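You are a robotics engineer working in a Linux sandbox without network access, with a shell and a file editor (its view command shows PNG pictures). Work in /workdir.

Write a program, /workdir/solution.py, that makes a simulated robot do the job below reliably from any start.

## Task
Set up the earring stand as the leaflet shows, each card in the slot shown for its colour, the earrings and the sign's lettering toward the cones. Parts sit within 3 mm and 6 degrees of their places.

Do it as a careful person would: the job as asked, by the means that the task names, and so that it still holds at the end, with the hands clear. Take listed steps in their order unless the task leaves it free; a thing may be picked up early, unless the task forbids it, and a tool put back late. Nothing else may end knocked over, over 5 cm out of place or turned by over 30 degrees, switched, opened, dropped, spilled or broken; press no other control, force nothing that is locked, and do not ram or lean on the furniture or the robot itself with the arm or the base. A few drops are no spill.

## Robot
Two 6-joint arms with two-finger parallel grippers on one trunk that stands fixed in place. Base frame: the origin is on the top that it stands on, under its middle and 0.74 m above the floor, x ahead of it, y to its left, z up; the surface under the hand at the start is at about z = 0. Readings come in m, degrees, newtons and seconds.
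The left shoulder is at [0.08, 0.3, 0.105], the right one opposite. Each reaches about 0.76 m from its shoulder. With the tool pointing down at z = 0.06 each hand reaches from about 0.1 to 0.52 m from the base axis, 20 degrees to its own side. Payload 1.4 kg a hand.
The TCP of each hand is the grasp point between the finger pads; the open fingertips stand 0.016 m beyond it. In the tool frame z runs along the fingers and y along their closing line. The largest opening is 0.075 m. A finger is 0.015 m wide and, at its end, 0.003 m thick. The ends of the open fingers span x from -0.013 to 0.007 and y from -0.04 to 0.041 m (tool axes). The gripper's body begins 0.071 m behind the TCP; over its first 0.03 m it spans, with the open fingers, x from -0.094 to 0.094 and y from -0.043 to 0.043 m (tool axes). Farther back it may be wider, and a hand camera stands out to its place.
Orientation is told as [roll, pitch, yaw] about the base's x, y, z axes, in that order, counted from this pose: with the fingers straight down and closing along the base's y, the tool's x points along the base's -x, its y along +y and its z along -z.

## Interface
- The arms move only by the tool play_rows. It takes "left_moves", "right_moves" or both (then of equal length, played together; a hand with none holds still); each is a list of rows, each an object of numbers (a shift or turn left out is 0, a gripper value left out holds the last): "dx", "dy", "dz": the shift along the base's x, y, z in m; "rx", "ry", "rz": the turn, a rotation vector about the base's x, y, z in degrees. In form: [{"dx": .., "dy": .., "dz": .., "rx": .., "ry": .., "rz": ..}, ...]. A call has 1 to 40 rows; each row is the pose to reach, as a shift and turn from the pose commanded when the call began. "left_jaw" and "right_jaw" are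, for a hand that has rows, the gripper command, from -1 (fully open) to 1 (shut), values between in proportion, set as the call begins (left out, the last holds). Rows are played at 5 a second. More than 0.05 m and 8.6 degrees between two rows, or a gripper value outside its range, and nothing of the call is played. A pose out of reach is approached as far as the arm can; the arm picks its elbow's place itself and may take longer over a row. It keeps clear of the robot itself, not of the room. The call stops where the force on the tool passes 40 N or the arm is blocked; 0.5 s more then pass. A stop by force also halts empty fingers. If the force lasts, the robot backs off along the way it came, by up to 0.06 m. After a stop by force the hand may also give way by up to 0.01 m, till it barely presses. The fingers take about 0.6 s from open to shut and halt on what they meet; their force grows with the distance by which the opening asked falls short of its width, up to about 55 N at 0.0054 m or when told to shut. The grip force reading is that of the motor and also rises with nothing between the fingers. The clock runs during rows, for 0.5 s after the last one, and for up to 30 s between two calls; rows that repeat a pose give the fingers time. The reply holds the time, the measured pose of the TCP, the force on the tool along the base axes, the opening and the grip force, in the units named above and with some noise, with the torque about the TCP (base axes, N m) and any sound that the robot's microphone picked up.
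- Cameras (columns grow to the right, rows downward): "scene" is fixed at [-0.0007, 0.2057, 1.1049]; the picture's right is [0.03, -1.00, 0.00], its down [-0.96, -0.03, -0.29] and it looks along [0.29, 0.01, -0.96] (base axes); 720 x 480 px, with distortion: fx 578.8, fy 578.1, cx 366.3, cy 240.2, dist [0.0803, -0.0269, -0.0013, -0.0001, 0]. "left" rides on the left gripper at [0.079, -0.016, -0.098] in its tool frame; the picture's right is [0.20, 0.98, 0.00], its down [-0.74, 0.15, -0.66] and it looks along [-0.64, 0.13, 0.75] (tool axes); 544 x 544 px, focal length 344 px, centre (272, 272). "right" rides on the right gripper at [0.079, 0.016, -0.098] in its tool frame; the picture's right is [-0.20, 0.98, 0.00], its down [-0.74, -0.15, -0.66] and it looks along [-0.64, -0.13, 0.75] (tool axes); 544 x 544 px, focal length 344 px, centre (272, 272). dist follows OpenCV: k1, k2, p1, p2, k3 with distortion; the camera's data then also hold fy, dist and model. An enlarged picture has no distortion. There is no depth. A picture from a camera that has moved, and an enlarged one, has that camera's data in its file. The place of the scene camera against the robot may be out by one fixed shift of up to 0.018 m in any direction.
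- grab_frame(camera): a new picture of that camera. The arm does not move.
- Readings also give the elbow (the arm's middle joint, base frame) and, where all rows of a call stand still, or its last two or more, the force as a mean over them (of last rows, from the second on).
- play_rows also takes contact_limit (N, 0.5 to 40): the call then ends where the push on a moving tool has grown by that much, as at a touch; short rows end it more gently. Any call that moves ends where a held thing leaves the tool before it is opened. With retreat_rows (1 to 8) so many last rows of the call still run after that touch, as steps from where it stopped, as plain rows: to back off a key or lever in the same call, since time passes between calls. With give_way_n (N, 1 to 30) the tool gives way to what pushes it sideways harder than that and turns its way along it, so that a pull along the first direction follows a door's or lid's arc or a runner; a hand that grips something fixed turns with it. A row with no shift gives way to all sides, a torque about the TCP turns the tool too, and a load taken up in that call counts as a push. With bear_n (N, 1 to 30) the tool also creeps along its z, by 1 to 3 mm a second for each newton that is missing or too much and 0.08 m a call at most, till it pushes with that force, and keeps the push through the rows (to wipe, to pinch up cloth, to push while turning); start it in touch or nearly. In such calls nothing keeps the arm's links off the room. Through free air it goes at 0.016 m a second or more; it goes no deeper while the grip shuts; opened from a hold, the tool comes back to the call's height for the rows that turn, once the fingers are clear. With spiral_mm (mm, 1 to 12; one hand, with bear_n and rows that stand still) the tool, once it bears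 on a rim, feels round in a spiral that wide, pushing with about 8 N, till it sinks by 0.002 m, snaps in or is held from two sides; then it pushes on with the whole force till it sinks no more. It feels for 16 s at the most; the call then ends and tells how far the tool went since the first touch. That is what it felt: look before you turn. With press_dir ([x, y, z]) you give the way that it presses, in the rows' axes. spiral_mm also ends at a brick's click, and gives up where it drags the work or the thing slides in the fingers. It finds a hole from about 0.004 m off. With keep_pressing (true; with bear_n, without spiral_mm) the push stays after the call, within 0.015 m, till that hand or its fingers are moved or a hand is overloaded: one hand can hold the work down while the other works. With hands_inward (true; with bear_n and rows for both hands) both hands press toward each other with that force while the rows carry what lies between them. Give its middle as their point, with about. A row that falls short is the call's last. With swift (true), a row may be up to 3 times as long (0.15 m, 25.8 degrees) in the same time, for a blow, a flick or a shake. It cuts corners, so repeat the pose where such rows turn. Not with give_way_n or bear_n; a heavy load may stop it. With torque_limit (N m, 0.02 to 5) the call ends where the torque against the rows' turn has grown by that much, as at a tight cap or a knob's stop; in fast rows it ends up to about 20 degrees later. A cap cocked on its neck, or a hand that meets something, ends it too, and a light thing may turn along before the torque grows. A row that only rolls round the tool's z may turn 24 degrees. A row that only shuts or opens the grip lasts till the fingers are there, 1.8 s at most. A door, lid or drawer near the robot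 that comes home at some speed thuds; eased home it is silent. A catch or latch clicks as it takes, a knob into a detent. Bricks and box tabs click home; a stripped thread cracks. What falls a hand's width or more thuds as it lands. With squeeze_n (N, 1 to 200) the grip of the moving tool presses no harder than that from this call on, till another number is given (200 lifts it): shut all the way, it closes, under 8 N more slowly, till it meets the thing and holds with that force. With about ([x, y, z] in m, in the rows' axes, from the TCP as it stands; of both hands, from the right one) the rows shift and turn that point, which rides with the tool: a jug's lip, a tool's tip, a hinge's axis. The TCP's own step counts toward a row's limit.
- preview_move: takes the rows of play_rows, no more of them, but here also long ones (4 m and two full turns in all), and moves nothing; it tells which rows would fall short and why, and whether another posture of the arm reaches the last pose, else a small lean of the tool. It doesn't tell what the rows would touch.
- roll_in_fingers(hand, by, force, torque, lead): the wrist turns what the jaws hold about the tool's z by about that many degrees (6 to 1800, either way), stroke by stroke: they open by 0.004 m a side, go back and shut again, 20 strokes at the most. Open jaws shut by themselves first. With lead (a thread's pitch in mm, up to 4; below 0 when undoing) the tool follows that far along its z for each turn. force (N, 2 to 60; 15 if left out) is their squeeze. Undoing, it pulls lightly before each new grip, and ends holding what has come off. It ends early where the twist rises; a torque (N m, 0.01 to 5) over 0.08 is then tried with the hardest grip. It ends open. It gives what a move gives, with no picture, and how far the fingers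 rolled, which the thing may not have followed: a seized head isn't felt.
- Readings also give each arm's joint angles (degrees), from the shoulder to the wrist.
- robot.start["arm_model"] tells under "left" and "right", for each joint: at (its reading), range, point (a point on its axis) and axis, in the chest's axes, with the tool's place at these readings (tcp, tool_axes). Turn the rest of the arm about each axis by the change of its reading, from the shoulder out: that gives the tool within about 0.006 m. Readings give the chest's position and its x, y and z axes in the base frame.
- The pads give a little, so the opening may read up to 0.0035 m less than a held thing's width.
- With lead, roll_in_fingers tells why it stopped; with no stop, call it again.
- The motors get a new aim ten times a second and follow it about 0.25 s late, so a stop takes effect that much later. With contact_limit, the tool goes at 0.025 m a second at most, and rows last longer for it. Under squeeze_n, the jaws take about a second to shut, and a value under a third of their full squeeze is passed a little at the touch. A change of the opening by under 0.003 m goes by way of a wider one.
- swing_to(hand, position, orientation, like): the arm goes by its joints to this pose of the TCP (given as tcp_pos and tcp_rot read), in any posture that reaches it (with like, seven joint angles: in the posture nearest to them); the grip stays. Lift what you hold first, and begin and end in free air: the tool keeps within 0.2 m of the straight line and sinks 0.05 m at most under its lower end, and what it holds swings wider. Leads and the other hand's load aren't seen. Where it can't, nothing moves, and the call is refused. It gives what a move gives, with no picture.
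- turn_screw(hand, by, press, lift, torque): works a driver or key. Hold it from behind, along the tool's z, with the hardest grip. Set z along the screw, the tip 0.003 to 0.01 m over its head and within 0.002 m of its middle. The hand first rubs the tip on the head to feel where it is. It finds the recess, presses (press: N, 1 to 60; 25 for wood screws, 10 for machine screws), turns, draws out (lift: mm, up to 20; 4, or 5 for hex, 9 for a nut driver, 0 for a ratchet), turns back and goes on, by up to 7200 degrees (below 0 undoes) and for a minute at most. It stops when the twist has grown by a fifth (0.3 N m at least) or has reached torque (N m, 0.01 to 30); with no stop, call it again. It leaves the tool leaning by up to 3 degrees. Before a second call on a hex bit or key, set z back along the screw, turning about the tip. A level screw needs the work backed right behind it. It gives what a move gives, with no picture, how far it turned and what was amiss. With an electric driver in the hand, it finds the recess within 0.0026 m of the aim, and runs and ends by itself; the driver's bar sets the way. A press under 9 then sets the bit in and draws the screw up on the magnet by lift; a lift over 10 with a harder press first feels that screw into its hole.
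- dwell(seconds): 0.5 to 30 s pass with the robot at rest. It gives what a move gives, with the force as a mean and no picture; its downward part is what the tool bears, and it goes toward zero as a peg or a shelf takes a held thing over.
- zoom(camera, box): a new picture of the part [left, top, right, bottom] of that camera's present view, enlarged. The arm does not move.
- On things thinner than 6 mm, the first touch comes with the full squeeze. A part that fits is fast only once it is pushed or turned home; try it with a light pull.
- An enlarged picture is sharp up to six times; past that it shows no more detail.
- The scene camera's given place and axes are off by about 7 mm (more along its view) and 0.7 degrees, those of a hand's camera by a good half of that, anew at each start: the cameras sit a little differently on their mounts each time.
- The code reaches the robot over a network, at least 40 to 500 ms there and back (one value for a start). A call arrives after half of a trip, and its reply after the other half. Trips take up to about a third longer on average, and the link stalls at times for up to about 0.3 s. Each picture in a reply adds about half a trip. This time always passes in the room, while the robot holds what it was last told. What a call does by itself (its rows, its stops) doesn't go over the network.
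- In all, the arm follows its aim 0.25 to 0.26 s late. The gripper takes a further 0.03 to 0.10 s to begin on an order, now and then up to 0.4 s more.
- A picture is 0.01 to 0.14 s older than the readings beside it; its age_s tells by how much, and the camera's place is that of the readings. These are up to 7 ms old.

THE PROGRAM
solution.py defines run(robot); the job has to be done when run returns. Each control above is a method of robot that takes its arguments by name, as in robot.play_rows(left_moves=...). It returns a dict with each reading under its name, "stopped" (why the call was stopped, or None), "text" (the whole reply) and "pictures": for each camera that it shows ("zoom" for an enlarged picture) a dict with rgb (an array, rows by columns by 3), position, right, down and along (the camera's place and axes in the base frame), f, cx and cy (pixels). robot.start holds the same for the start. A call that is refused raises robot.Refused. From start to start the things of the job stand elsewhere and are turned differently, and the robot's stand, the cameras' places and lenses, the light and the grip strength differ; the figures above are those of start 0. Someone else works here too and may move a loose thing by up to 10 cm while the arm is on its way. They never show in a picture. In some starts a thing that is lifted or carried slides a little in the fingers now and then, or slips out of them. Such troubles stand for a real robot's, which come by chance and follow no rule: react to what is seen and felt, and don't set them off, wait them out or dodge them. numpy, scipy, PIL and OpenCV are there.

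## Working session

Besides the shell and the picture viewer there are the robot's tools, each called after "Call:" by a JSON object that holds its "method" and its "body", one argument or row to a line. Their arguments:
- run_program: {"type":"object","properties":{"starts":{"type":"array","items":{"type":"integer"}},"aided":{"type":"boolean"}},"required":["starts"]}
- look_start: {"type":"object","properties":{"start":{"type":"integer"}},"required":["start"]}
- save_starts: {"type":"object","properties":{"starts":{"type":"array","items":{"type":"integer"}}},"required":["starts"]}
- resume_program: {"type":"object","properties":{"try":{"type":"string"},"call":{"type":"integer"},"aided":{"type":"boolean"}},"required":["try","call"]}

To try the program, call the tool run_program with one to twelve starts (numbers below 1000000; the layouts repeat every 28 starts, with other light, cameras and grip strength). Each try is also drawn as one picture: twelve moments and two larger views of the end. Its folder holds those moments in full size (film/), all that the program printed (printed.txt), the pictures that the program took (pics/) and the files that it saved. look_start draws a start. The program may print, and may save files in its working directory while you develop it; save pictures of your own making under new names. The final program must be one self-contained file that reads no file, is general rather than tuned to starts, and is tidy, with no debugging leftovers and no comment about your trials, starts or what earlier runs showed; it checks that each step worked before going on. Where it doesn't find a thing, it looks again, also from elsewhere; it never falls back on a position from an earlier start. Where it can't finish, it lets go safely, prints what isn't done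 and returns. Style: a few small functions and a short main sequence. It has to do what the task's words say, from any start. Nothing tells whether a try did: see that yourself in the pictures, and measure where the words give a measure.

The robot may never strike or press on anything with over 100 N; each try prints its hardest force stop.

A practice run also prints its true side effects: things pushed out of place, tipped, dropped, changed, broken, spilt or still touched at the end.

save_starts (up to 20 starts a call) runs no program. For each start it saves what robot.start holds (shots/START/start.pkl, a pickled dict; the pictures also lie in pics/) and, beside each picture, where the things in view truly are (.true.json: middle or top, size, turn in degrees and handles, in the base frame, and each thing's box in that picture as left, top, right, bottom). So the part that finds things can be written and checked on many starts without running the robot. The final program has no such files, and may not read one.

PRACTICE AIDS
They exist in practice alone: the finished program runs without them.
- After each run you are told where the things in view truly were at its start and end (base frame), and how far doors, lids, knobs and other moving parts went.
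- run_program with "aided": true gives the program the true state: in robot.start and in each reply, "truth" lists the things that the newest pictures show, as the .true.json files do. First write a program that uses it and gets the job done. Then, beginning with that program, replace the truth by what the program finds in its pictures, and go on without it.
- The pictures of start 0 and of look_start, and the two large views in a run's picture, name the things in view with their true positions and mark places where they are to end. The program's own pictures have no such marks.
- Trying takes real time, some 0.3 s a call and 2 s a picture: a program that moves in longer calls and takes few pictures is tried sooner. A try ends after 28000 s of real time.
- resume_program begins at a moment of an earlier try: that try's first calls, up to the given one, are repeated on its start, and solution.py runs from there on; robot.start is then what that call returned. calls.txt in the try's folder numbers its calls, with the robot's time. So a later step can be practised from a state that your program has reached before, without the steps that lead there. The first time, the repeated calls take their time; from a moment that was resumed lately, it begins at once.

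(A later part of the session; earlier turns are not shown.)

```bash
cat /tmp/a0.txt /tmp/a2.txt | cut -c1-250
```

```text
The stand is set up.
1 61 1571 182 sid:inf sid:l2 sid:l1 rai:l3 rai:r3 yel:r3 blu:r3 ora:r1 bla:r4 red:r2 whi:r2 gre:r1 pin:r1 sig:l6 con:r4 con:r5
3 135 1632 187   slow 41 left None [12.88 12.71] take
The stand is set up.
3 179 2075 234 sid:inf sid:l3 sid:l4 rai:l3 rai:l2 yel:l2 blu:rlrl20 ora:l1 bla:l2 red:l1 whi:l2 gre:l1 pin:l1 sig:lrl14 con:rl12 con:r6 con:rl12
The stand is set up.
4 88 1645 185 sid:inf sid:l0 sid:l1 rai:l3 rai:l4 yel:r5 blu:r2 ora:r6 bla:r5 ora:r8 red:r5 whi:r8 gre:r4 pin:r2 sig:l2 con:l5 con:l5 con:l5
5 91 314 35   slow 73 left None [40.   11.18] take
The stand is set up.
5 204 2791 293 sid:inf sid:l3 sid:lrl14 rai:l2 rai:l3 yel:rlr16 blu:rlr17 ora:lrl15 bla:rlr17 bla:rlrl21 red:r3 whi:r3 gre:rlr15 pin:r4 gre:rlr15 sig:l7 con:l5 con:r5
Trying again: no way to its place was found for the cone
Trying again: no way to its place was found for the cone
Trying again: no way to its place was found for the cone
Trying again: no way to its place was found for the cone
Trying again: no way to its place was found for the cone
Trying again: no way to its place was found for the cone
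Trying again: no way to its place was found for the cone
Trying again: no way to its place was found for the cone
Trying again: no way to its place was found for the cone
Giving up: no way to its place was found for the cone
Not done: cone
6 162 2151 228 sid:inf sid:l2 sid:l1 rai:l3 rai:l4 yel:r2 blu:r3 ora:r1 bla:rlr21 red:r2 whi:r3 gre:r2 pin:r2 sig:l5 con:r4 con:inf con:inf con:inf con:inf con:inf con:inf con:inf con:inf con:inf
The stand is set up.
7 90 1757 191 sid:inf sid:l2 sid:l1 rai:l3 rai:l2 yel:r2 blu:r3 ora:r1 bla:r3 red:r2 whi:r1 gre:r1 pin:r3 sig:lr8 con:r4 con:l5
The stand is set up.
8 101 2271 252 sid:inf sid:l0 sid:l2 rai:l3 rai:l3 yel:lrl13 blu:rlrl21 ora:l10 blu:rlrl21 bla:lrl15 blu:lrl17 red:l6 whi:l9 gre:lrl14 pin:l6 gre:lrl14 sig:l1 con:l5 con:l5
The stand is set up.
10 104 1936 221 sid:inf sid:rl7 sid:lrl14 rai:l12 rai:l3 rai:lrl17 yel:r4 blu:r2 ora:l2 bla:r9 red:r1 whi:r1 gre:r2 pin:r3 sig:l3 con:r4 con:r5
Trying again: no way to its place was found for the cone
Trying again: no way to its place was found for the cone
Trying again: no way to its place was found for the cone
Trying again: no way to its place was found for the cone
Trying again: no way to its place was found for the cone
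Trying again: no way to its place was found for the cone
Trying again: no way to its place was found for the cone
Trying again: no way to its place was found for the cone
Trying again: no way to its place was found for the cone
Giving up: no way to its place was found for the cone
Not done: cone
12 145 1898 211 sid:inf sid:l2 sid:l1 rai:l3 rai:l2 yel:r5 blu:r1 ora:r1 bla:r4 red:r3 whi:r2 gre:r2 pin:r1 sig:l5 con:r4 con:inf con:inf con:inf con:inf con:inf con:inf con:inf con:inf con:inf
Trying again: no way to its place was found for the rail
Trying again: no way to its place was found for the rail
Trying again: no way to its place was found for the rail
Trying again: no way to its place was found for the rail
Trying again: no way to its place was found for the rail
Trying again: no way to its place was found for the rail
Trying again: no way to its place was found for the rail
Trying again: no way to its place was found for the rail
Trying again: no way to its place was found for the rail
Giving up: no way to its place was found for the rail
Not done: rail, cone, cone, sign, yellow card, blue card, orange card, black card, red card, white card, green card, pink card
13 40 724 74 sid:inf sid:l1 sid:l1 rai:inf rai:l2 rai:inf rai:inf rai:inf rai:inf rai:inf rai:inf rai:inf rai:inf rai:inf
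14 12 390 43   FAIL path ['pick_up', 'take', 'take']
Trying again: the goal is blocked
14 15 431 48   FAIL path ['pick_up', 'take', 'take']
Trying again: the goal is blocked
Trying again: no way to its place was found for the cone
Trying again: no way to its place was found for the cone
Trying again: no way to its place was found for the cone
Trying again: no way to its place was found for the cone
Trying again: no way to its place was found for the cone
Trying again: no way to its place was found for the cone
Trying again: no way to its place was found for the cone
Trying again: no way to its place was found for the cone
Trying again: no way to its place was found for the cone
Giving up: no way to its place was found for the cone
Not done: cone
14 191 2077 226 sid:inf sid:l2 sid:l1 rai:l3 rai:r3 rai:r8 rai:rl11 yel:r4 blu:r4 ora:r1 bla:r4 red:r2 whi:r3 gre:r1 pin:r1 sig:l6 con:r4 con:inf con:inf con:inf con:inf con:inf con:inf con:inf con:inf con:inf
Trying again: no way to its place was found for the cone
Trying again: no way to its place was found for the cone
Trying again: no way to its place was found for the cone
Trying again: no way to its place was found for the cone
Trying again: no way to its place was found for the cone
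Trying again: no way to its place was found for the cone
Trying again: no way to its place was found for the cone
Trying again: no way to its place was found for the cone
Trying again: no way to its place was found for the cone
Giving up: no way to its place was found for the cone
Not done: cone
15 204 2347 258 sid:inf sid:l4 sid:lrl14 rai:l2 rai:l3 yel:r7 blu:r3 ora:l2 bla:lrl17 red:r1 whi:r2 gre:r8 pin:r4 gre:lrl14 sig:l3 con:inf con:l4 con:inf con:inf con:inf con:inf con:inf con:inf con:inf con:inf con:inf
The stand is set up.
16 109 1914 213 sid:inf sid:r2 sid:lrl15 rai:l3 rai:l3 yel:r3 blu:r1 ora:r2 bla:r2 red:r1 whi:r1 gre:r1 pin:r1 sig:lr8 con:r5 con:r5
Trying again: no way to its place was found for the cone
Trying again: no way to its place was found for the cone
Trying again: no way to its place was found for the cone
Trying again: no way to its place was found for the cone
Trying again: no way to its place was found for the cone
Trying again: no way to its place was found for the cone
Trying again: no way to its place was found for the cone
Trying again: no way to its place was found for the cone
Trying again: no way to its place was found for the cone
Giving up: no way to its place was found for the cone
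Not done: cone
17 246 3013 315 sid:inf sid:l0 sid:l3 rai:l3 rai:l3 yel:lrl13 blu:rlrl20 ora:l10 blu:rlrl21 bla:rlrl24 bla:rlrl23 red:l8 whi:lrl17 gre:lrl17 pin:l7 gre:lrl17 sig:l1 con:inf con:l5 con:inf con:inf con:inf con:inf con:inf con:inf con:inf con:inf con:in
The stand is set up.
18 90 1700 195 sid:inf sid:l1 sid:l1 rai:l3 rai:l3 yel:r5 blu:r1 ora:r2 bla:r4 red:r3 whi:r2 gre:r2 pin:r1 sig:lr9 con:l5 con:l4
The stand is set up.
19 107 1977 209 sid:inf sid:l1 sid:l1 rai:l3 rai:l2 yel:rl15 blu:r3 ora:l5 bla:r5 red:l4 whi:l2 gre:r3 pin:r1 sig:lr9 con:r5 con:l4 con:r5
The stand is set up.
20 112 2424 267 sid:inf sid:l1 sid:l2 rai:l3 rai:l4 yel:lrl14 blu:rlrl21 ora:l10 blu:rlrl21 bla:lrl15 blu:lrl16 red:l9 whi:l9 gre:lrl14 pin:l9 gre:lrl14 sig:l2 con:l4 con:lrl22
The stand is set up.
22 71 1825 209 sid:inf sid:l8 sid:lr8 rai:l2 rai:l4 yel:r2 blu:r0 ora:r2 bla:r2 red:r1 whi:r1 gre:r1 pin:r1 sig:l2 con:r5 con:r4
The stand is set up.
24 86 2128 225 sid:inf sid:l1 sid:l1 rai:l3 rai:l3 yel:rl15 blu:r3 ora:rlr16 bla:l2 ora:rlr17 red:l4 whi:l2 gre:l1 pin:r1 sig:lr8 con:l4 con:l4
25 74 952 109   FAIL path ['mount', 'hand_over', 'park']
25 74 952 109   slow 42 right None [23.61 40.  ] park
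25 114 956 111   FAIL path ['mount', 'recover', 'park']
25 114 956 111   slow 40 right None [22.72 40.  ] park
Trying again: no free way was found
25 115 956 111   FAIL path ['mount', 'set_down', 'insert']
25 159 959 113   FAIL path ['mount', 'recover', 'park']
25 159 959 113   slow 43 right None [22.28 40.  ] park
Trying again: no free way was found
25 160 959 113   FAIL path ['mount', 'set_down', 'insert']
25 203 960 114   FAIL path ['mount', 'recover', 'park']
25 203 960 114   slow 42 right None [22.28 40.  ] park
Trying again: no free way was found
25 204 960 114   FAIL path ['carry_out', 'mount', 'hand_over']
25 214 961 115   slow 10 right None [22.28 40.  ] park
Trying again: the goal is blocked
Trying again: no way to its place was found for the cone
Trying again: no way to its place was found for the cone
Trying again: no way to its place was found for the cone
Trying again: no way to its place was found for the cone
Trying again: no way to its place was found for the cone
Trying again: no way to its place was found for the cone
Trying again: no way to its place was found for the cone
Trying again: no way to its place was found for the cone
Trying again: no way to its place was found for the cone
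Giving up: no way to its place was found for the cone
Not done: cone
25 325 2313 242 sid:inf sid:l2 sid:l1 rai:l8 rai:l3 rai:l9 yel:r4 blu:r5 ora:r3 bla:r12 red:rl11 red:l5 red:l9 red:lr11 red:l13 whi:rlr16 gre:r5 pin:r2 gre:r6 sig:l2 con:inf con:l4 con:inf con:inf con:inf con:inf con:inf con:inf con:inf con:inf con:i
The stand is set up.
26 85 2501 269 sid:inf sid:l3 sid:l5 rai:l3 rai:l3 yel:rlr16 blu:rlrl19 ora:l1 bla:rlrl23 red:r4 whi:r5 gre:rlr16 pin:r4 gre:lrl17 sig:l5 con:r4 con:r4
The stand is set up.
27 68 1933 210 sid:inf sid:l2 sid:l1 rai:l3 rai:l2 yel:rl15 blu:r3 ora:l5 bla:r5 red:l4 whi:l2 gre:r2 pin:r1 sig:lr9 con:l5 con:l4
The stand is set up.
0 97 2341 242 sid:inf sid:l1 sid:l1 rai:l3 rai:l3 yel:rl15 blu:r3 ora:l5 bla:r5 bla:r5 red:l4 whi:l2 gre:r3 pin:r1 sig:lr9 con:lrl20 con:rlr20 con:rlr20
The stand is set up.
9 81 1613 183 sid:inf sid:l2 sid:l1 rai:l3 rai:l3 yel:r3 blu:r3 ora:r1 bla:r4 red:r2 whi:r1 gre:r1 pin:r1 sig:l5 con:r4 con:r4
11 35 809 92   FAIL path ['mount', 'set_down', 'insert']
Trying again: the goal is blocked
11 38 835 94   FAIL path ['mount', 'set_down', 'insert']
Trying again: the goal is blocked
11 39 836 95   FAIL path ['mount', 'set_down', 'insert']
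Trying again: the goal is blocked
11 40 837 96   FAIL path ['mount', 'set_down', 'insert']
Trying again: the goal is blocked
11 42 838 97   FAIL path ['mount', 'set_down', 'insert']
Trying again: the goal is blocked
11 63 1448 162   FAIL path ['mount', 'set_down', 'insert']
Trying again: the goal is blocked
11 65 1468 164   FAIL path ['mount', 'set_down', 'insert']
Trying again: the goal is blocked
11 66 1469 165   FAIL path ['mount', 'set_down', 'insert']
Trying again: the goal is blocked
11 67 1470 166   FAIL path ['mount', 'set_down', 'insert']
Trying again: the goal is blocked
11 68 1471 167   FAIL path ['mount', 'set_down', 'insert']
Trying again: the goal is blocked
11 76 1634 184   FAIL path ['mount', 'set_down', 'insert']
Trying again: the goal is blocked
11 77 1653 186   FAIL path ['mount', 'set_down', 'insert']
Trying again: the goal is blocked
11 78 1654 187   FAIL path ['mount', 'set_down', 'insert']
Trying again: the goal is blocked
11 80 1655 188   FAIL path ['mount', 'set_down', 'insert']
Trying again: the goal is blocked
Giving up: the goal is blocked
Not done: cone, cone, sign, green card, pink card
11 80 1656 189 sid:inf sid:l0 sid:l3 rai:l2 rai:l5 yel:rl12 blu:r2 ora:l13 bla:r5 bla:r8 bla:r12 bla:r16 bla:r20 bla:rlr21 ora:l13 red:l4 whi:r5 gre:r5 pin:r2 pin:r5 pin:r9 pin:r13 pin:r17 pin:rlr19 pin:r11 pin:r15 pin:r19
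The stand is set up.
21 77 2066 225 sid:inf sid:rl7 sid:lrl13 rai:l3 rai:l3 yel:rlr15 blu:r1 ora:l3 bla:r5 red:r1 whi:r1 gre:r2 pin:r2 sig:l7 con:r4 con:r4
```

```bash
cd /workdir; wc -l src/*.py; cat src/build.sh
```

```text
    13 src/cb.py
    69 src/debug.py
    52 src/dims.py
     4 src/ed.py
    17 src/fake.py
     2 src/fr.py
    42 src/hb.py
    12 src/hv.py
     9 src/overlay.py
   163 src/p1_geometry.py
    36 src/p2_kit.py
   217 src/p3_world.py
   379 src/p4_vision.py
   296 src/p5_plan.py
    92 src/p6_bench.py
   114 src/p7_act.py
   252 src/p8_find.py
   261 src/p9_job.py
    15 src/seat.py
    20 src/sim.py
     9 src/sv.py
    34 src/t1.py
    36 src/t2.py
    16 src/t3.py
    28 src/t4.py
    28 src/td.py
    20 src/truth.py
    40 src/vb.py
     9 src/vo.py
    12 src/vw.py
    11 src/why.py
    19 src/x5.py
    28 src/x6.py
    16 src/xcommon.py
     1 src/xs.py
  2372 total
#!/bin/bash
# usage: build.sh [extra files...]  (no args = final)
cd /workdir/src; cat p[1-9]_*.py "$@" > /workdir/solution.py; python -c "import ast;ast.parse(open('/workdir/solution.py').read())" && wc -l /workdir/solution.py
```

```bash
cd /workdir/src; cat p1_geometry.py p2_kit.py p3_world.py
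```

```text
"""Sets up the earring stand.

A Kalman filter holds the poses of all things and the errors of the arms and cameras; it is fed by
matching the things' edges in pictures. Each part is found, picked up, passed to the other hand
where needed, felt into its seat and checked there.
Lengths are in m and angles in degrees, except that shapes and spreads are written in mm.
"""
from collections import namedtuple

import cv2
import numpy as np
from scipy.linalg import block_diag
from scipy.optimize import linear_sum_assignment
from scipy.sparse.csgraph import dijkstra
from scipy.spatial import ConvexHull
from scipy.spatial.distance import cdist
from scipy.spatial.transform import Rotation

MM, RAD = 1e-3, np.pi / 180
UNITS = np.array([MM, MM, MM, RAD, RAD, RAD])
EYE = np.eye(4)
inv, norm = np.linalg.inv, np.linalg.norm
rng = np.random.default_rng(0)


class Trouble(Exception):
    """A step didn't go as planned."""


# ---------------------------------------------------------------- geometry

def shift(x=0, y=0, z=0):
    x, y, z = np.broadcast_arrays(x, y, z)
    T = np.zeros(x.shape + (4, 4)) + EYE
    T[..., 0, 3], T[..., 1, 3], T[..., 2, 3] = x, y, z
    return T


def rot(axis, degrees):
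    angle = np.asarray(degrees, float) * RAD
    i, j = {"x": (1, 2), "y": (2, 0), "z": (0, 1)}[axis]
    T = np.zeros(angle.shape + (4, 4)) + EYE
    T[..., i, i] = T[..., j, j] = np.cos(angle)
    T[..., j, i], T[..., i, j] = np.sin(angle), -np.sin(angle)
    return T


def twist(v):
    """The pose given by a shift and a rotation vector in radians."""
    T = shift(v[..., 0], v[..., 1], v[..., 2])
    T[..., :3, :3] = Rotation.from_rotvec(v[..., 3:]).as_matrix()
    return T


def change(A, B):
    """The shift and rotation vector, in the outer axes, that lead from pose A to pose B."""
    turn = Rotation.from_matrix(B[..., :3, :3] @ np.swapaxes(A[..., :3, :3], -1, -2))
    return np.concatenate([B[..., :3, 3] - A[..., :3, 3], turn.as_rotvec()], -1)


def changed(A, v):
    """Pose A after a change as above."""
    return shift(*A[:3, 3]) @ twist(v) @ shift(*-A[:3, 3]) @ A


def apply(T, points):
    return points @ np.swapaxes(T[..., :3, :3], -1, -2) + T[..., None, :3, 3]


def adjoint(T):
    """Carries a small motion from the axes of T to the outer axes."""
    R = T[:3, :3]
    return np.block([[R, np.cross(T[:3, 3], R.T).T], [0 * R, R]])


def box(xs, ys, zs):
    return np.array([(x, y, z) for x in xs for y in ys for z in zs], float)


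def span(middle, width):
    return middle - width / 2, middle + width / 2


def slot(x, y, length, width, top):
    """The dark mouth of a slot."""
    return box(span(x, length), span(y, width), (top - 0.1, top + 0.05))


def lathe(profile, x=0, y=0, sides=16):
    angles = np.arange(sides) * 2 * np.pi / sides
    return np.array([(x + r * np.cos(a), y + r * np.sin(a), z) for r, z in profile for a in angles])


def carve(block, *cuts):
    """The boxes that are left of a block when the cuts are taken out."""
    pieces = [np.array(block, float)]
    for cut in np.array(cuts, float):
        rest = []
        for piece in pieces:
            if (piece[:, 0] >= cut[:, 1]).any() or (piece[:, 1] <= cut[:, 0]).any():
                rest.append(piece)
                continue
            for axis in (2, 1, 0):
                for end in (0, 1):
                    if (cut[axis, end] - piece[axis, end]) * (1 - 2 * end) > 0:
                        rest.append(piece.copy())
                        rest[-1][axis, 1 - end] = piece[axis, end] = cut[axis, end]
        pieces = rest
    return [box(*piece) for piece in pieces]


class Shape:
    """A union of convex pieces, given as (colour, pieces); those without colour are only rough."""

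    def __init__(self, *groups):
        planes, colours, edges, corners, self.starts = [], [], [], [], []
        for colour, pieces in groups:
            for points in pieces:
                points = np.array(points, float) * MM
                hull = ConvexHull(points)
                faces, normals = np.unique(hull.equations.round(6) + 0.0, axis=0), hull.equations[:, :3]
                self.starts.append(len(planes))
                planes += list(faces)
                colours += [colour or (np.nan,) * 3] * len(faces)
                corners += list(points)
                edges += [[*points[np.delete(hull.simplices[i], k)], normals[i], normals[j]]
                          for (i, k), j in np.ndenumerate(hull.neighbors)
                          if colour and j > i and normals[i] @ normals[j] < 0.9999]
        self.planes, self.colours = np.array(planes, np.float32), np.array(colours, float)
        self.edges, self.corners = np.reshape(edges, (-1, 4, 3)), np.array(corners)
        self.piece = np.searchsorted(self.starts, np.arange(len(planes)), "right") - 1
        self.low, self.high = self.corners.min(0), self.corners.max(0)
        self.middle, self.colour = (self.low + self.high) / 2, groups[0][0]
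        self.grid = self.filling(np.max(self.high - self.low) / 12)

    def distance(self, points):
        """A lower bound of each point's distance from the shape; below 0 inside."""
        heights = self.planes[:, :3] @ points.T.astype(np.float32) + self.planes[:, 3:]
        return np.maximum.reduceat(heights, self.starts).min(0)

    def filling(self, step):
        """Points that fill the shape, about a step apart."""
        grid = box(*[np.linspace(a, b, int((b - a) / step) + 3) for a, b in zip(self.low, self.high)])
        points = np.vstack([self.corners, grid[self.distance(grid) < 1e-5]])
        return points[np.unique((points / step * 2).round(), axis=0, return_index=True)[1]]

    def cast(self, origin, rays):
        """How far each ray goes till it meets the shape, and the face that it meets."""
        depth, face = np.full(len(rays), np.inf), np.zeros(len(rays), int)
        with np.errstate(all="ignore"):
            a, b = (self.low - origin) / rays, (self.high - origin) / rays
            near = np.maximum(np.minimum(a, b).max(1), 0) <= np.maximum(a, b).min(1)
            if near.any():
                slope = self.planes[:, :3] @ rays[near].T.astype(np.float32) + np.float32(1e-12)
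                hit = -(self.planes @ np.r_[origin, 1]).astype(np.float32)[:, None] / slope
                front = np.where(slope < 0, hit, -np.inf)
                enter = np.maximum.reduceat(front, self.starts)
                leave = np.minimum.reduceat(np.where(slope > 0, hit, np.inf), self.starts)
                enter[(enter > leave) | (enter < 0)] = np.inf
                depth[near] = enter.min(0)
                face[near] = np.where(self.piece[:, None] == enter.argmin(0), front, -np.inf).argmax(0)
        return depth, face


# ---------------------------------------------------------------- the kit

SLATE, OAK, BEECH, WALNUT = (70, 75, 82), (215, 175, 115), (235, 195, 135), (125, 88, 72)
TEAK, NAVY, BRASS, CHALK = (175, 122, 82), (45, 50, 75), (200, 160, 50), (225, 222, 212)
GREY, BLACK, SHADE, PAPER = (145, 150, 160), (55, 55, 55), (18, 15, 13), (245, 242, 232)
CARD_COLOURS = {"yellow": (218, 175, 46), "blue": (48, 80, 140), "orange": (200, 98, 40), "black": (44, 42, 40),
                "red": (160, 46, 42), "white": (235, 232, 222), "green": (54, 102, 55), "pink": (218, 140, 165)}
ALL = (-999, 999)
CARD_X, SIDE_X, PEG_X = (-84, -28, 28, 84), (-120, 120), (-56, 56)
TOP, FOOT = 2.5, 2.7

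PLINTH = Shape((SLATE, [box(span(0, 280), span(0, 184), (FOOT, 22))]),
               (SHADE, [slot(x, 20, 7.4, 91.4, 22) for x in SIDE_X]),
               (BRASS, [lathe([(3, 22), (3, 36)], x, -66, 12) for x in PEG_X]))
SIDE = Shape((OAK, carve((span(0, 6), span(0, 122), (0, 185)),
                         (ALL, (-61, 35.3), (90, 185)), (ALL, (-61, -14.5), (40, 185)),
                         (ALL, span(10, 23.4), (82, 185)), (ALL, span(-38, 23.4), (32, 185)),
                         (ALL, span(48, 5.4), (165.5, 185))) + [box(span(0, 6), span(-2.5, 90), (-15, 0))]))
RAIL = Shape((WALNUT, carve((span(0, 270), span(0, 22), (0, 26)), *[(span(x, 7.4), ALL, (0, 7)) for x in SIDE_X])),
             (SHADE, [slot(x, 0, 51.4, 4.8, 26) for x in CARD_X]))
SIGN = Shape((NAVY, carve((span(0, 270), span(0, 4), (0, 48)), *[(span(x, 7.4), ALL, (0, 8)) for x in SIDE_X])))
CONE = Shape((CHALK, [lathe([(14, 0), (14, 15), (4, 54)], sides=20)]))
CARDS = {name: Shape((colour, [box(span(0, 48), span(0, 1.5), (0, 64))]),
                     (None, [np.vstack([box(span(x, 8), (-8, -0.75), (17, 34)), box(span(x, 2), (-3, -0.75), [46])])
                             for x in (-10, 10)]))
         for name, colour in CARD_COLOURS.items()}
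PART_BOARD = Shape((BEECH, [box(span(0, 290), span(0, 260), (FOOT, 9))]),
                   (TEAK, [box(span(0, 280), span(109, 28), (9, 27))]
                    + [box(span(0, 140), span(y, 9.5), (9, 21.5)) for y in (31.75, 46.25)]))
CARD_BOARD = Shape((BEECH, [box(span(0, 260), span(0, 260), (FOOT, 9))]),
                   (TEAK, [box(span(0, 241), span(y, 22), (9, 23)) for y in (-5, 75)]))
LEAFLET = Shape((PAPER, [[(x, y + back, z) for x in (-212, 212) for y, z in ((0, FOOT), (154, 256)) for back in (0, 1)]]),
                (None, [[(x, y, z) for x in (-190, 190) for y, z in ((5, FOOT), (150, 240), (150, FOOT))]]))
TABLE = Shape((GREY, [box((-300, 1000), (-1200, 1200), (-30, TOP))]))


# ---------------------------------------------------------------- what is known

class Belief:
    """The small errors of all poses, with their covariance."""

    def __init__(self):
        self.x, self.cov = np.zeros(0), np.zeros((0, 0))

    def add(self, spread):
        self.x = np.r_[self.x, np.zeros(len(spread))]
        self.cov = block_diag(self.cov, np.diag(np.square(spread)))
        return slice(len(self.x) - len(spread), len(self.x))

    def fade(self, block, keep, spread):
        """Keeps a share of what is known about a block, and adds new doubt to it."""
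        self.x[block] *= keep
        self.cov[block] *= keep
        self.cov[:, block] *= keep
        self.cov[block, block] += np.diag(np.square(spread))

    def saved(self):
        return self.x.copy(), self.cov.copy()

    def root(self):
        values, vectors = np.linalg.eigh(self.cov)
        return (vectors * np.sqrt(abs(values)))[:, values > 1e-12]


class Thing:
    """Something whose pose is known, more or less, against a parent: another thing, an arm or the room."""

    def __init__(self, belief, name, shape=None):
        self.belief, self.name, self.shape = belief, name, shape
        self.block = belief.add(np.zeros(6))
        self.parent = self.pivot = self.rest = None
        self.eyes = []

    def put(self, parent, pivot, spread, rest=EYE):
        """Its pose becomes parent, pivot, an error of that spread, rest."""
        self.parent, self.pivot, self.rest, self.eyes = parent, pivot, rest, []
        self.belief.fade(self.block, 0, spread * UNITS)
        return self

    def doubt(self, spread):
        self.belief.fade(self.block, 1, spread * UNITS)

    def found(self):
        return self.pivot is not None and (not isinstance(self.parent, Thing) or self.parent.found())

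    def middle(self):
        return apply(self.pose(), self.shape.middle[None])[0]

    def frame(self):
        return (self.parent.pose() if self.parent else EYE) @ self.pivot

    def pose(self):
        return self.frame() @ twist(self.belief.x[self.block]) @ self.rest

    def motion(self):
        """How the thing moves in the room with each of the belief's errors."""
        M = self.parent.motion() if self.parent else np.zeros((6, len(self.belief.x)))
        M[:, self.block] += adjoint(self.frame() @ shift(*self.belief.x[self.block][:3]))
        return M


DOWN = np.diag([-1.0, 1, -1, 1])
UPPER_ARM, FOREARM, WRIST, TOOL = 0.264, 0.2523, 0.074, shift(0.044, 0, 0.1662)
JOINT_AXES = (2, 1, 1, 1, 0, 2)
JOINT_LOW, JOINT_HIGH = np.array([-148, -88, 2, -88, -88, -118]), np.array([148, 118, 175, 88, 88, 118])
MASSES = ((1, (0, 0, 0.13), 1.3), (2, (0.13, 0, 0), 0.9), (3, (0, 0, -0.04), 0.7), (5, (0, 0, -0.07), 0.9))
USUAL_SAG, PLAY, FULL_OPENING = np.array([0, 0.1, 0.1, 0.5, 0.6, 0.3]), 0.1, 0.075
BLADE = ((15.3, -5, 6.2, 2.5), (-13, -27.1, 7.1, 7), (-51, -54.4, 8.3, 21.5))


def finger_shape(sign):
    cuts = [box((back, front), (0, sign * thick), [z]) for z, back, front, thick in BLADE]
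    return Shape((BLACK, [np.vstack(cuts[:2]), np.vstack(cuts[1:])]),
                 (None, [box((-97, 10), (-sign * 4, sign * 27), (-46, -88)), box((-97, 10), (0, -sign * 42), (-55, -88))]))


def hand_spheres(side):
    """Rows of x, y, z, radius and the share of the opening by which each moves, in the tool's axes."""
    blade = ((14.5, -7, 3), (10, -11, 3.6), (5, -16, 4.2), (-1, -21, 5), (-8, -27, 6), (-16, -34, 8.5),
             (-25, -45, 12.5), (-36, -60, 17), (-48, -90, 23), (-60, -96, 25))
    fingers = [(x, sign * t / 2, z, t / 2, sign * 500) for sign in (1, -1) for z, back, t in blade
               for x in np.linspace(back + t / 2, 7 - t / 2, int((7 - back - t) / max(t, 9)) + 2)]
    body = [(x, y, -78, 15, 0) for x in np.linspace(-83, -4, 4) for y in np.linspace(-32, 32, 4)]
    camera = [(88, -16 * side, -107, 22, 0)] + [(x, -side * (x + 44) / 8, x / 9 - 121, 9, 0) for x in range(-5, 75, 13)]
    motor = [(-80, 0, -98, 19, 0)] + [(-44, 0, z, 34, 0) for z in (-105, -135, -166)]
    return np.array(fingers + body + camera + motor) * MM


LINK_SPHERES = ((0, (-20, 0, -60), 52), (0, (0, 0, 0), 55), (1, (0, 0, 70), 40), (1, (0, 0, 125), 40),
                (1, (0, 0, 185), 42), (2, (0, 0, 0), 58), (2, (55, 0, 25), 52), (2, (110, 0, 14), 40),
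                (2, (160, 0, 9), 40), (2, (210, 0, 4), 40), (3, (0, 0, 0), 48), (3, (45, 0, -45), 38), (3, (60, 0, -74), 38))


def joint_frames(side, q):
    """The frames after each of the six joints of an ideal arm, and that of its tool."""
    steps = (shift(0.06, 0.3 * side, 0.105) @ rot("z", q[..., 0]), shift(0.02) @ rot("y", q[..., 1]),
             shift(z=UPPER_ARM) @ rot("y", q[..., 2] - 103.76), shift(FOREARM) @ rot("y", q[..., 3] - 76.24),
             shift(z=-WRIST) @ rot("x", q[..., 4]), rot("z", q[..., 5]), DOWN @ TOOL)
    frames = [steps[0]]
    for step in steps[1:]:
        frames.append(frames[-1] @ step)
    return frames


def joint_angles(side, T):
    """The joint angles of an ideal arm for tool poses T; NaN where it can't reach."""
    wrist = (T @ inv(TOOL))[..., :3, 3] - [0.06, 0.3 * side, 0.105]
    heading = np.arctan2(wrist[..., 1], wrist[..., 0]) / RAD
    M = rot("z", -heading) @ T @ DOWN
    pitch = np.arctan2(M[..., 0, 2], M[..., 2, 2])
    out = np.hypot(wrist[..., 0], wrist[..., 1]) - 0.02 + WRIST * np.sin(pitch)
    up = wrist[..., 2] + WRIST * np.cos(pitch)
    cos = (out ** 2 + up ** 2 - UPPER_ARM ** 2 - FOREARM ** 2) / (2 * UPPER_ARM * FOREARM)
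    bend = np.arccos(np.where(abs(cos) <= 1, cos, np.nan))
    shoulder = (np.arctan2(out, up) - np.arctan2(FOREARM * np.sin(bend), UPPER_ARM + FOREARM * np.cos(bend))) / RAD
    elbow = bend / RAD + 13.76
    return np.stack([heading, shoulder, elbow, pitch / RAD + 180 - shoulder - elbow,
                     -np.arcsin(np.clip(M[..., 1, 2], -1, 1)) / RAD, np.arctan2(M[..., 1, 0], M[..., 1, 1]) / RAD], -1)


def joint_room(q):
    """How many degrees each posture keeps from the joints' ends."""
    return np.nan_to_num(np.minimum(q - JOINT_LOW, JOINT_HIGH - q).min(-1), nan=-99)


def weight_torques(side, q):
    frames = joint_frames(side, q)
    torques = np.zeros(q.shape)
    for link, place, mass in MASSES:
        point = (frames[link] @ np.r_[place, 1])[..., :3]
        for joint, F in enumerate(frames[:link + 1]):
            lever, axis = point - F[..., :3, 3], F[..., :3, JOINT_AXES[joint]]
            torques[..., joint] += 9.81 * mass * (lever[..., 0] * axis[..., 1] - lever[..., 1] * axis[..., 0])
    return torques


def camera_pose(picture):
    T = shift(*picture["position"])
    T[:3, :3] = Rotation.from_matrix(np.transpose([picture[k] for k in ("right", "down", "along")])).as_matrix()
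    return T


class Arm:
    """An arm as its motors read it (q), and what is known of the errors of these readings."""

    def __init__(self, belief, name, start):
        self.belief, self.name, self.side = belief, name, 1 if name == "left" else -1
        self.base = Thing(belief, name).put(None, shift(0.06, 0.3 * self.side, 0), (7, 7, 4, 0.7, 0.7, 0.7),
                                            shift(-0.06, -0.3 * self.side, 0))
        self.zero = belief.add(np.array([1, 1, 1.5, 2, 2, 2]) * RAD)
        self.sag = belief.add(np.array([0, 0.1, 0.1, 0.4, 0.4, 0.4]) * RAD)
        self.play = belief.add(np.full(6, 0.1 * RAD))
        self.wander = belief.add(np.full(6, 0.1 * RAD))
        self.fingers = [Thing(belief, "finger", finger_shape(sign)).put(self, EYE, np.zeros(6)) for sign in (1, -1)]
        self.hand = hand_spheres(self.side)
        self.q, self.slack, self.load, self.width = None, np.zeros(6), None, 0
        self.friction, self.bias, self.barred = np.array([0.2, 0.25, 0.25, 0.2, 0.2, 0.1]), np.zeros(6), []
        self.read(start)
        self.aim = self.reading
        self.camera = Thing(belief, name).put(self, inv(self.reading) @ camera_pose(start["pictures"][name]),
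                                              (2.5, 3, 5, 0.3, 0.3, 0.3))

    def read(self, reply):
        roll, pitch, yaw = reply[self.name + "_tcp_rot"]
        self.reading = shift(*reply[self.name + "_tcp_pos"]) @ rot("z", yaw) @ rot("y", pitch) @ rot("x", roll) @ DOWN
        self.opening = reply[self.name + "_opening"]
        for sign, finger in zip((1, -1), self.fingers):
            finger.pivot = shift(y=sign * self.opening / 2)
        q = joint_angles(self.side, self.reading)
        moved = q - (q if self.q is None else self.q)
        keep = np.exp(-norm(moved) / 25)
        self.belief.fade(self.wander, keep, np.full(6, 0.1 * RAD * np.sqrt(1 - keep ** 2)))
        self.q, self.slack = q, np.clip(self.slack + moved / PLAY, -1, 1)
        self.torques, self.memo = weight_torques(self.side, q), (None, None)

    def errors(self, torques):
        """By how many degrees the joints truly lie off their readings."""
        x = self.belief.x / RAD
        return x[self.zero] + (USUAL_SAG + x[self.sag]) * torques + x[self.play] * self.slack + x[self.wander]

    def frames(self, q=None):
        """The true frames of joints and tool at readings q, or now."""
        if q is not None:
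            return list(self.base.pose() @ joint_frames(self.side, q + self.errors(weight_torques(self.side, q))))
        if self.memo[0] != self.belief.x.tobytes():
            self.memo = self.belief.x.tobytes(), self.frames(self.q)
        return self.memo[1]

    def pose(self):
        return self.frames()[-1]

    def solve(self, T):
        """The readings at which the tool truly is at poses T."""
        q = joint_angles(self.side, inv(self.base.pose()) @ T)
        return q - self.errors(weight_torques(self.side, q - self.errors(self.torques)))

    def motion(self):
        M = self.base.motion()
        turns = np.transpose([adjoint(F)[:, 3 + axis] for F, axis in zip(self.frames(), JOINT_AXES)])
        M[:, self.zero] = M[:, self.wander] = turns
        M[:, self.sag], M[:, self.play] = turns * self.torques, turns * self.slack
        return M

    def hand_points(self, opening):
        return self.hand[:, :3] + np.multiply.outer(opening, self.hand[:, 4:] * [0, 1, 0])

    def spheres(self, q=None, opening=None, load=None):
        """Middles and radii of spheres that cover the links, the hand and a load of points in the tool's axes."""
        frames, load = self.frames(q), np.zeros((0, 3)) if load is None else load
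        middles = [apply(frames[link], np.array([place]) * MM) for link, place, _ in LINK_SPHERES]
        middles += [apply(frames[-1], points) for points in (self.hand_points(self.opening if opening is None else opening), load)]
        return np.concatenate(middles, -2), np.r_[[radius * MM for *_, radius in LINK_SPHERES], self.hand[:, 3], np.zeros(len(load))]
```

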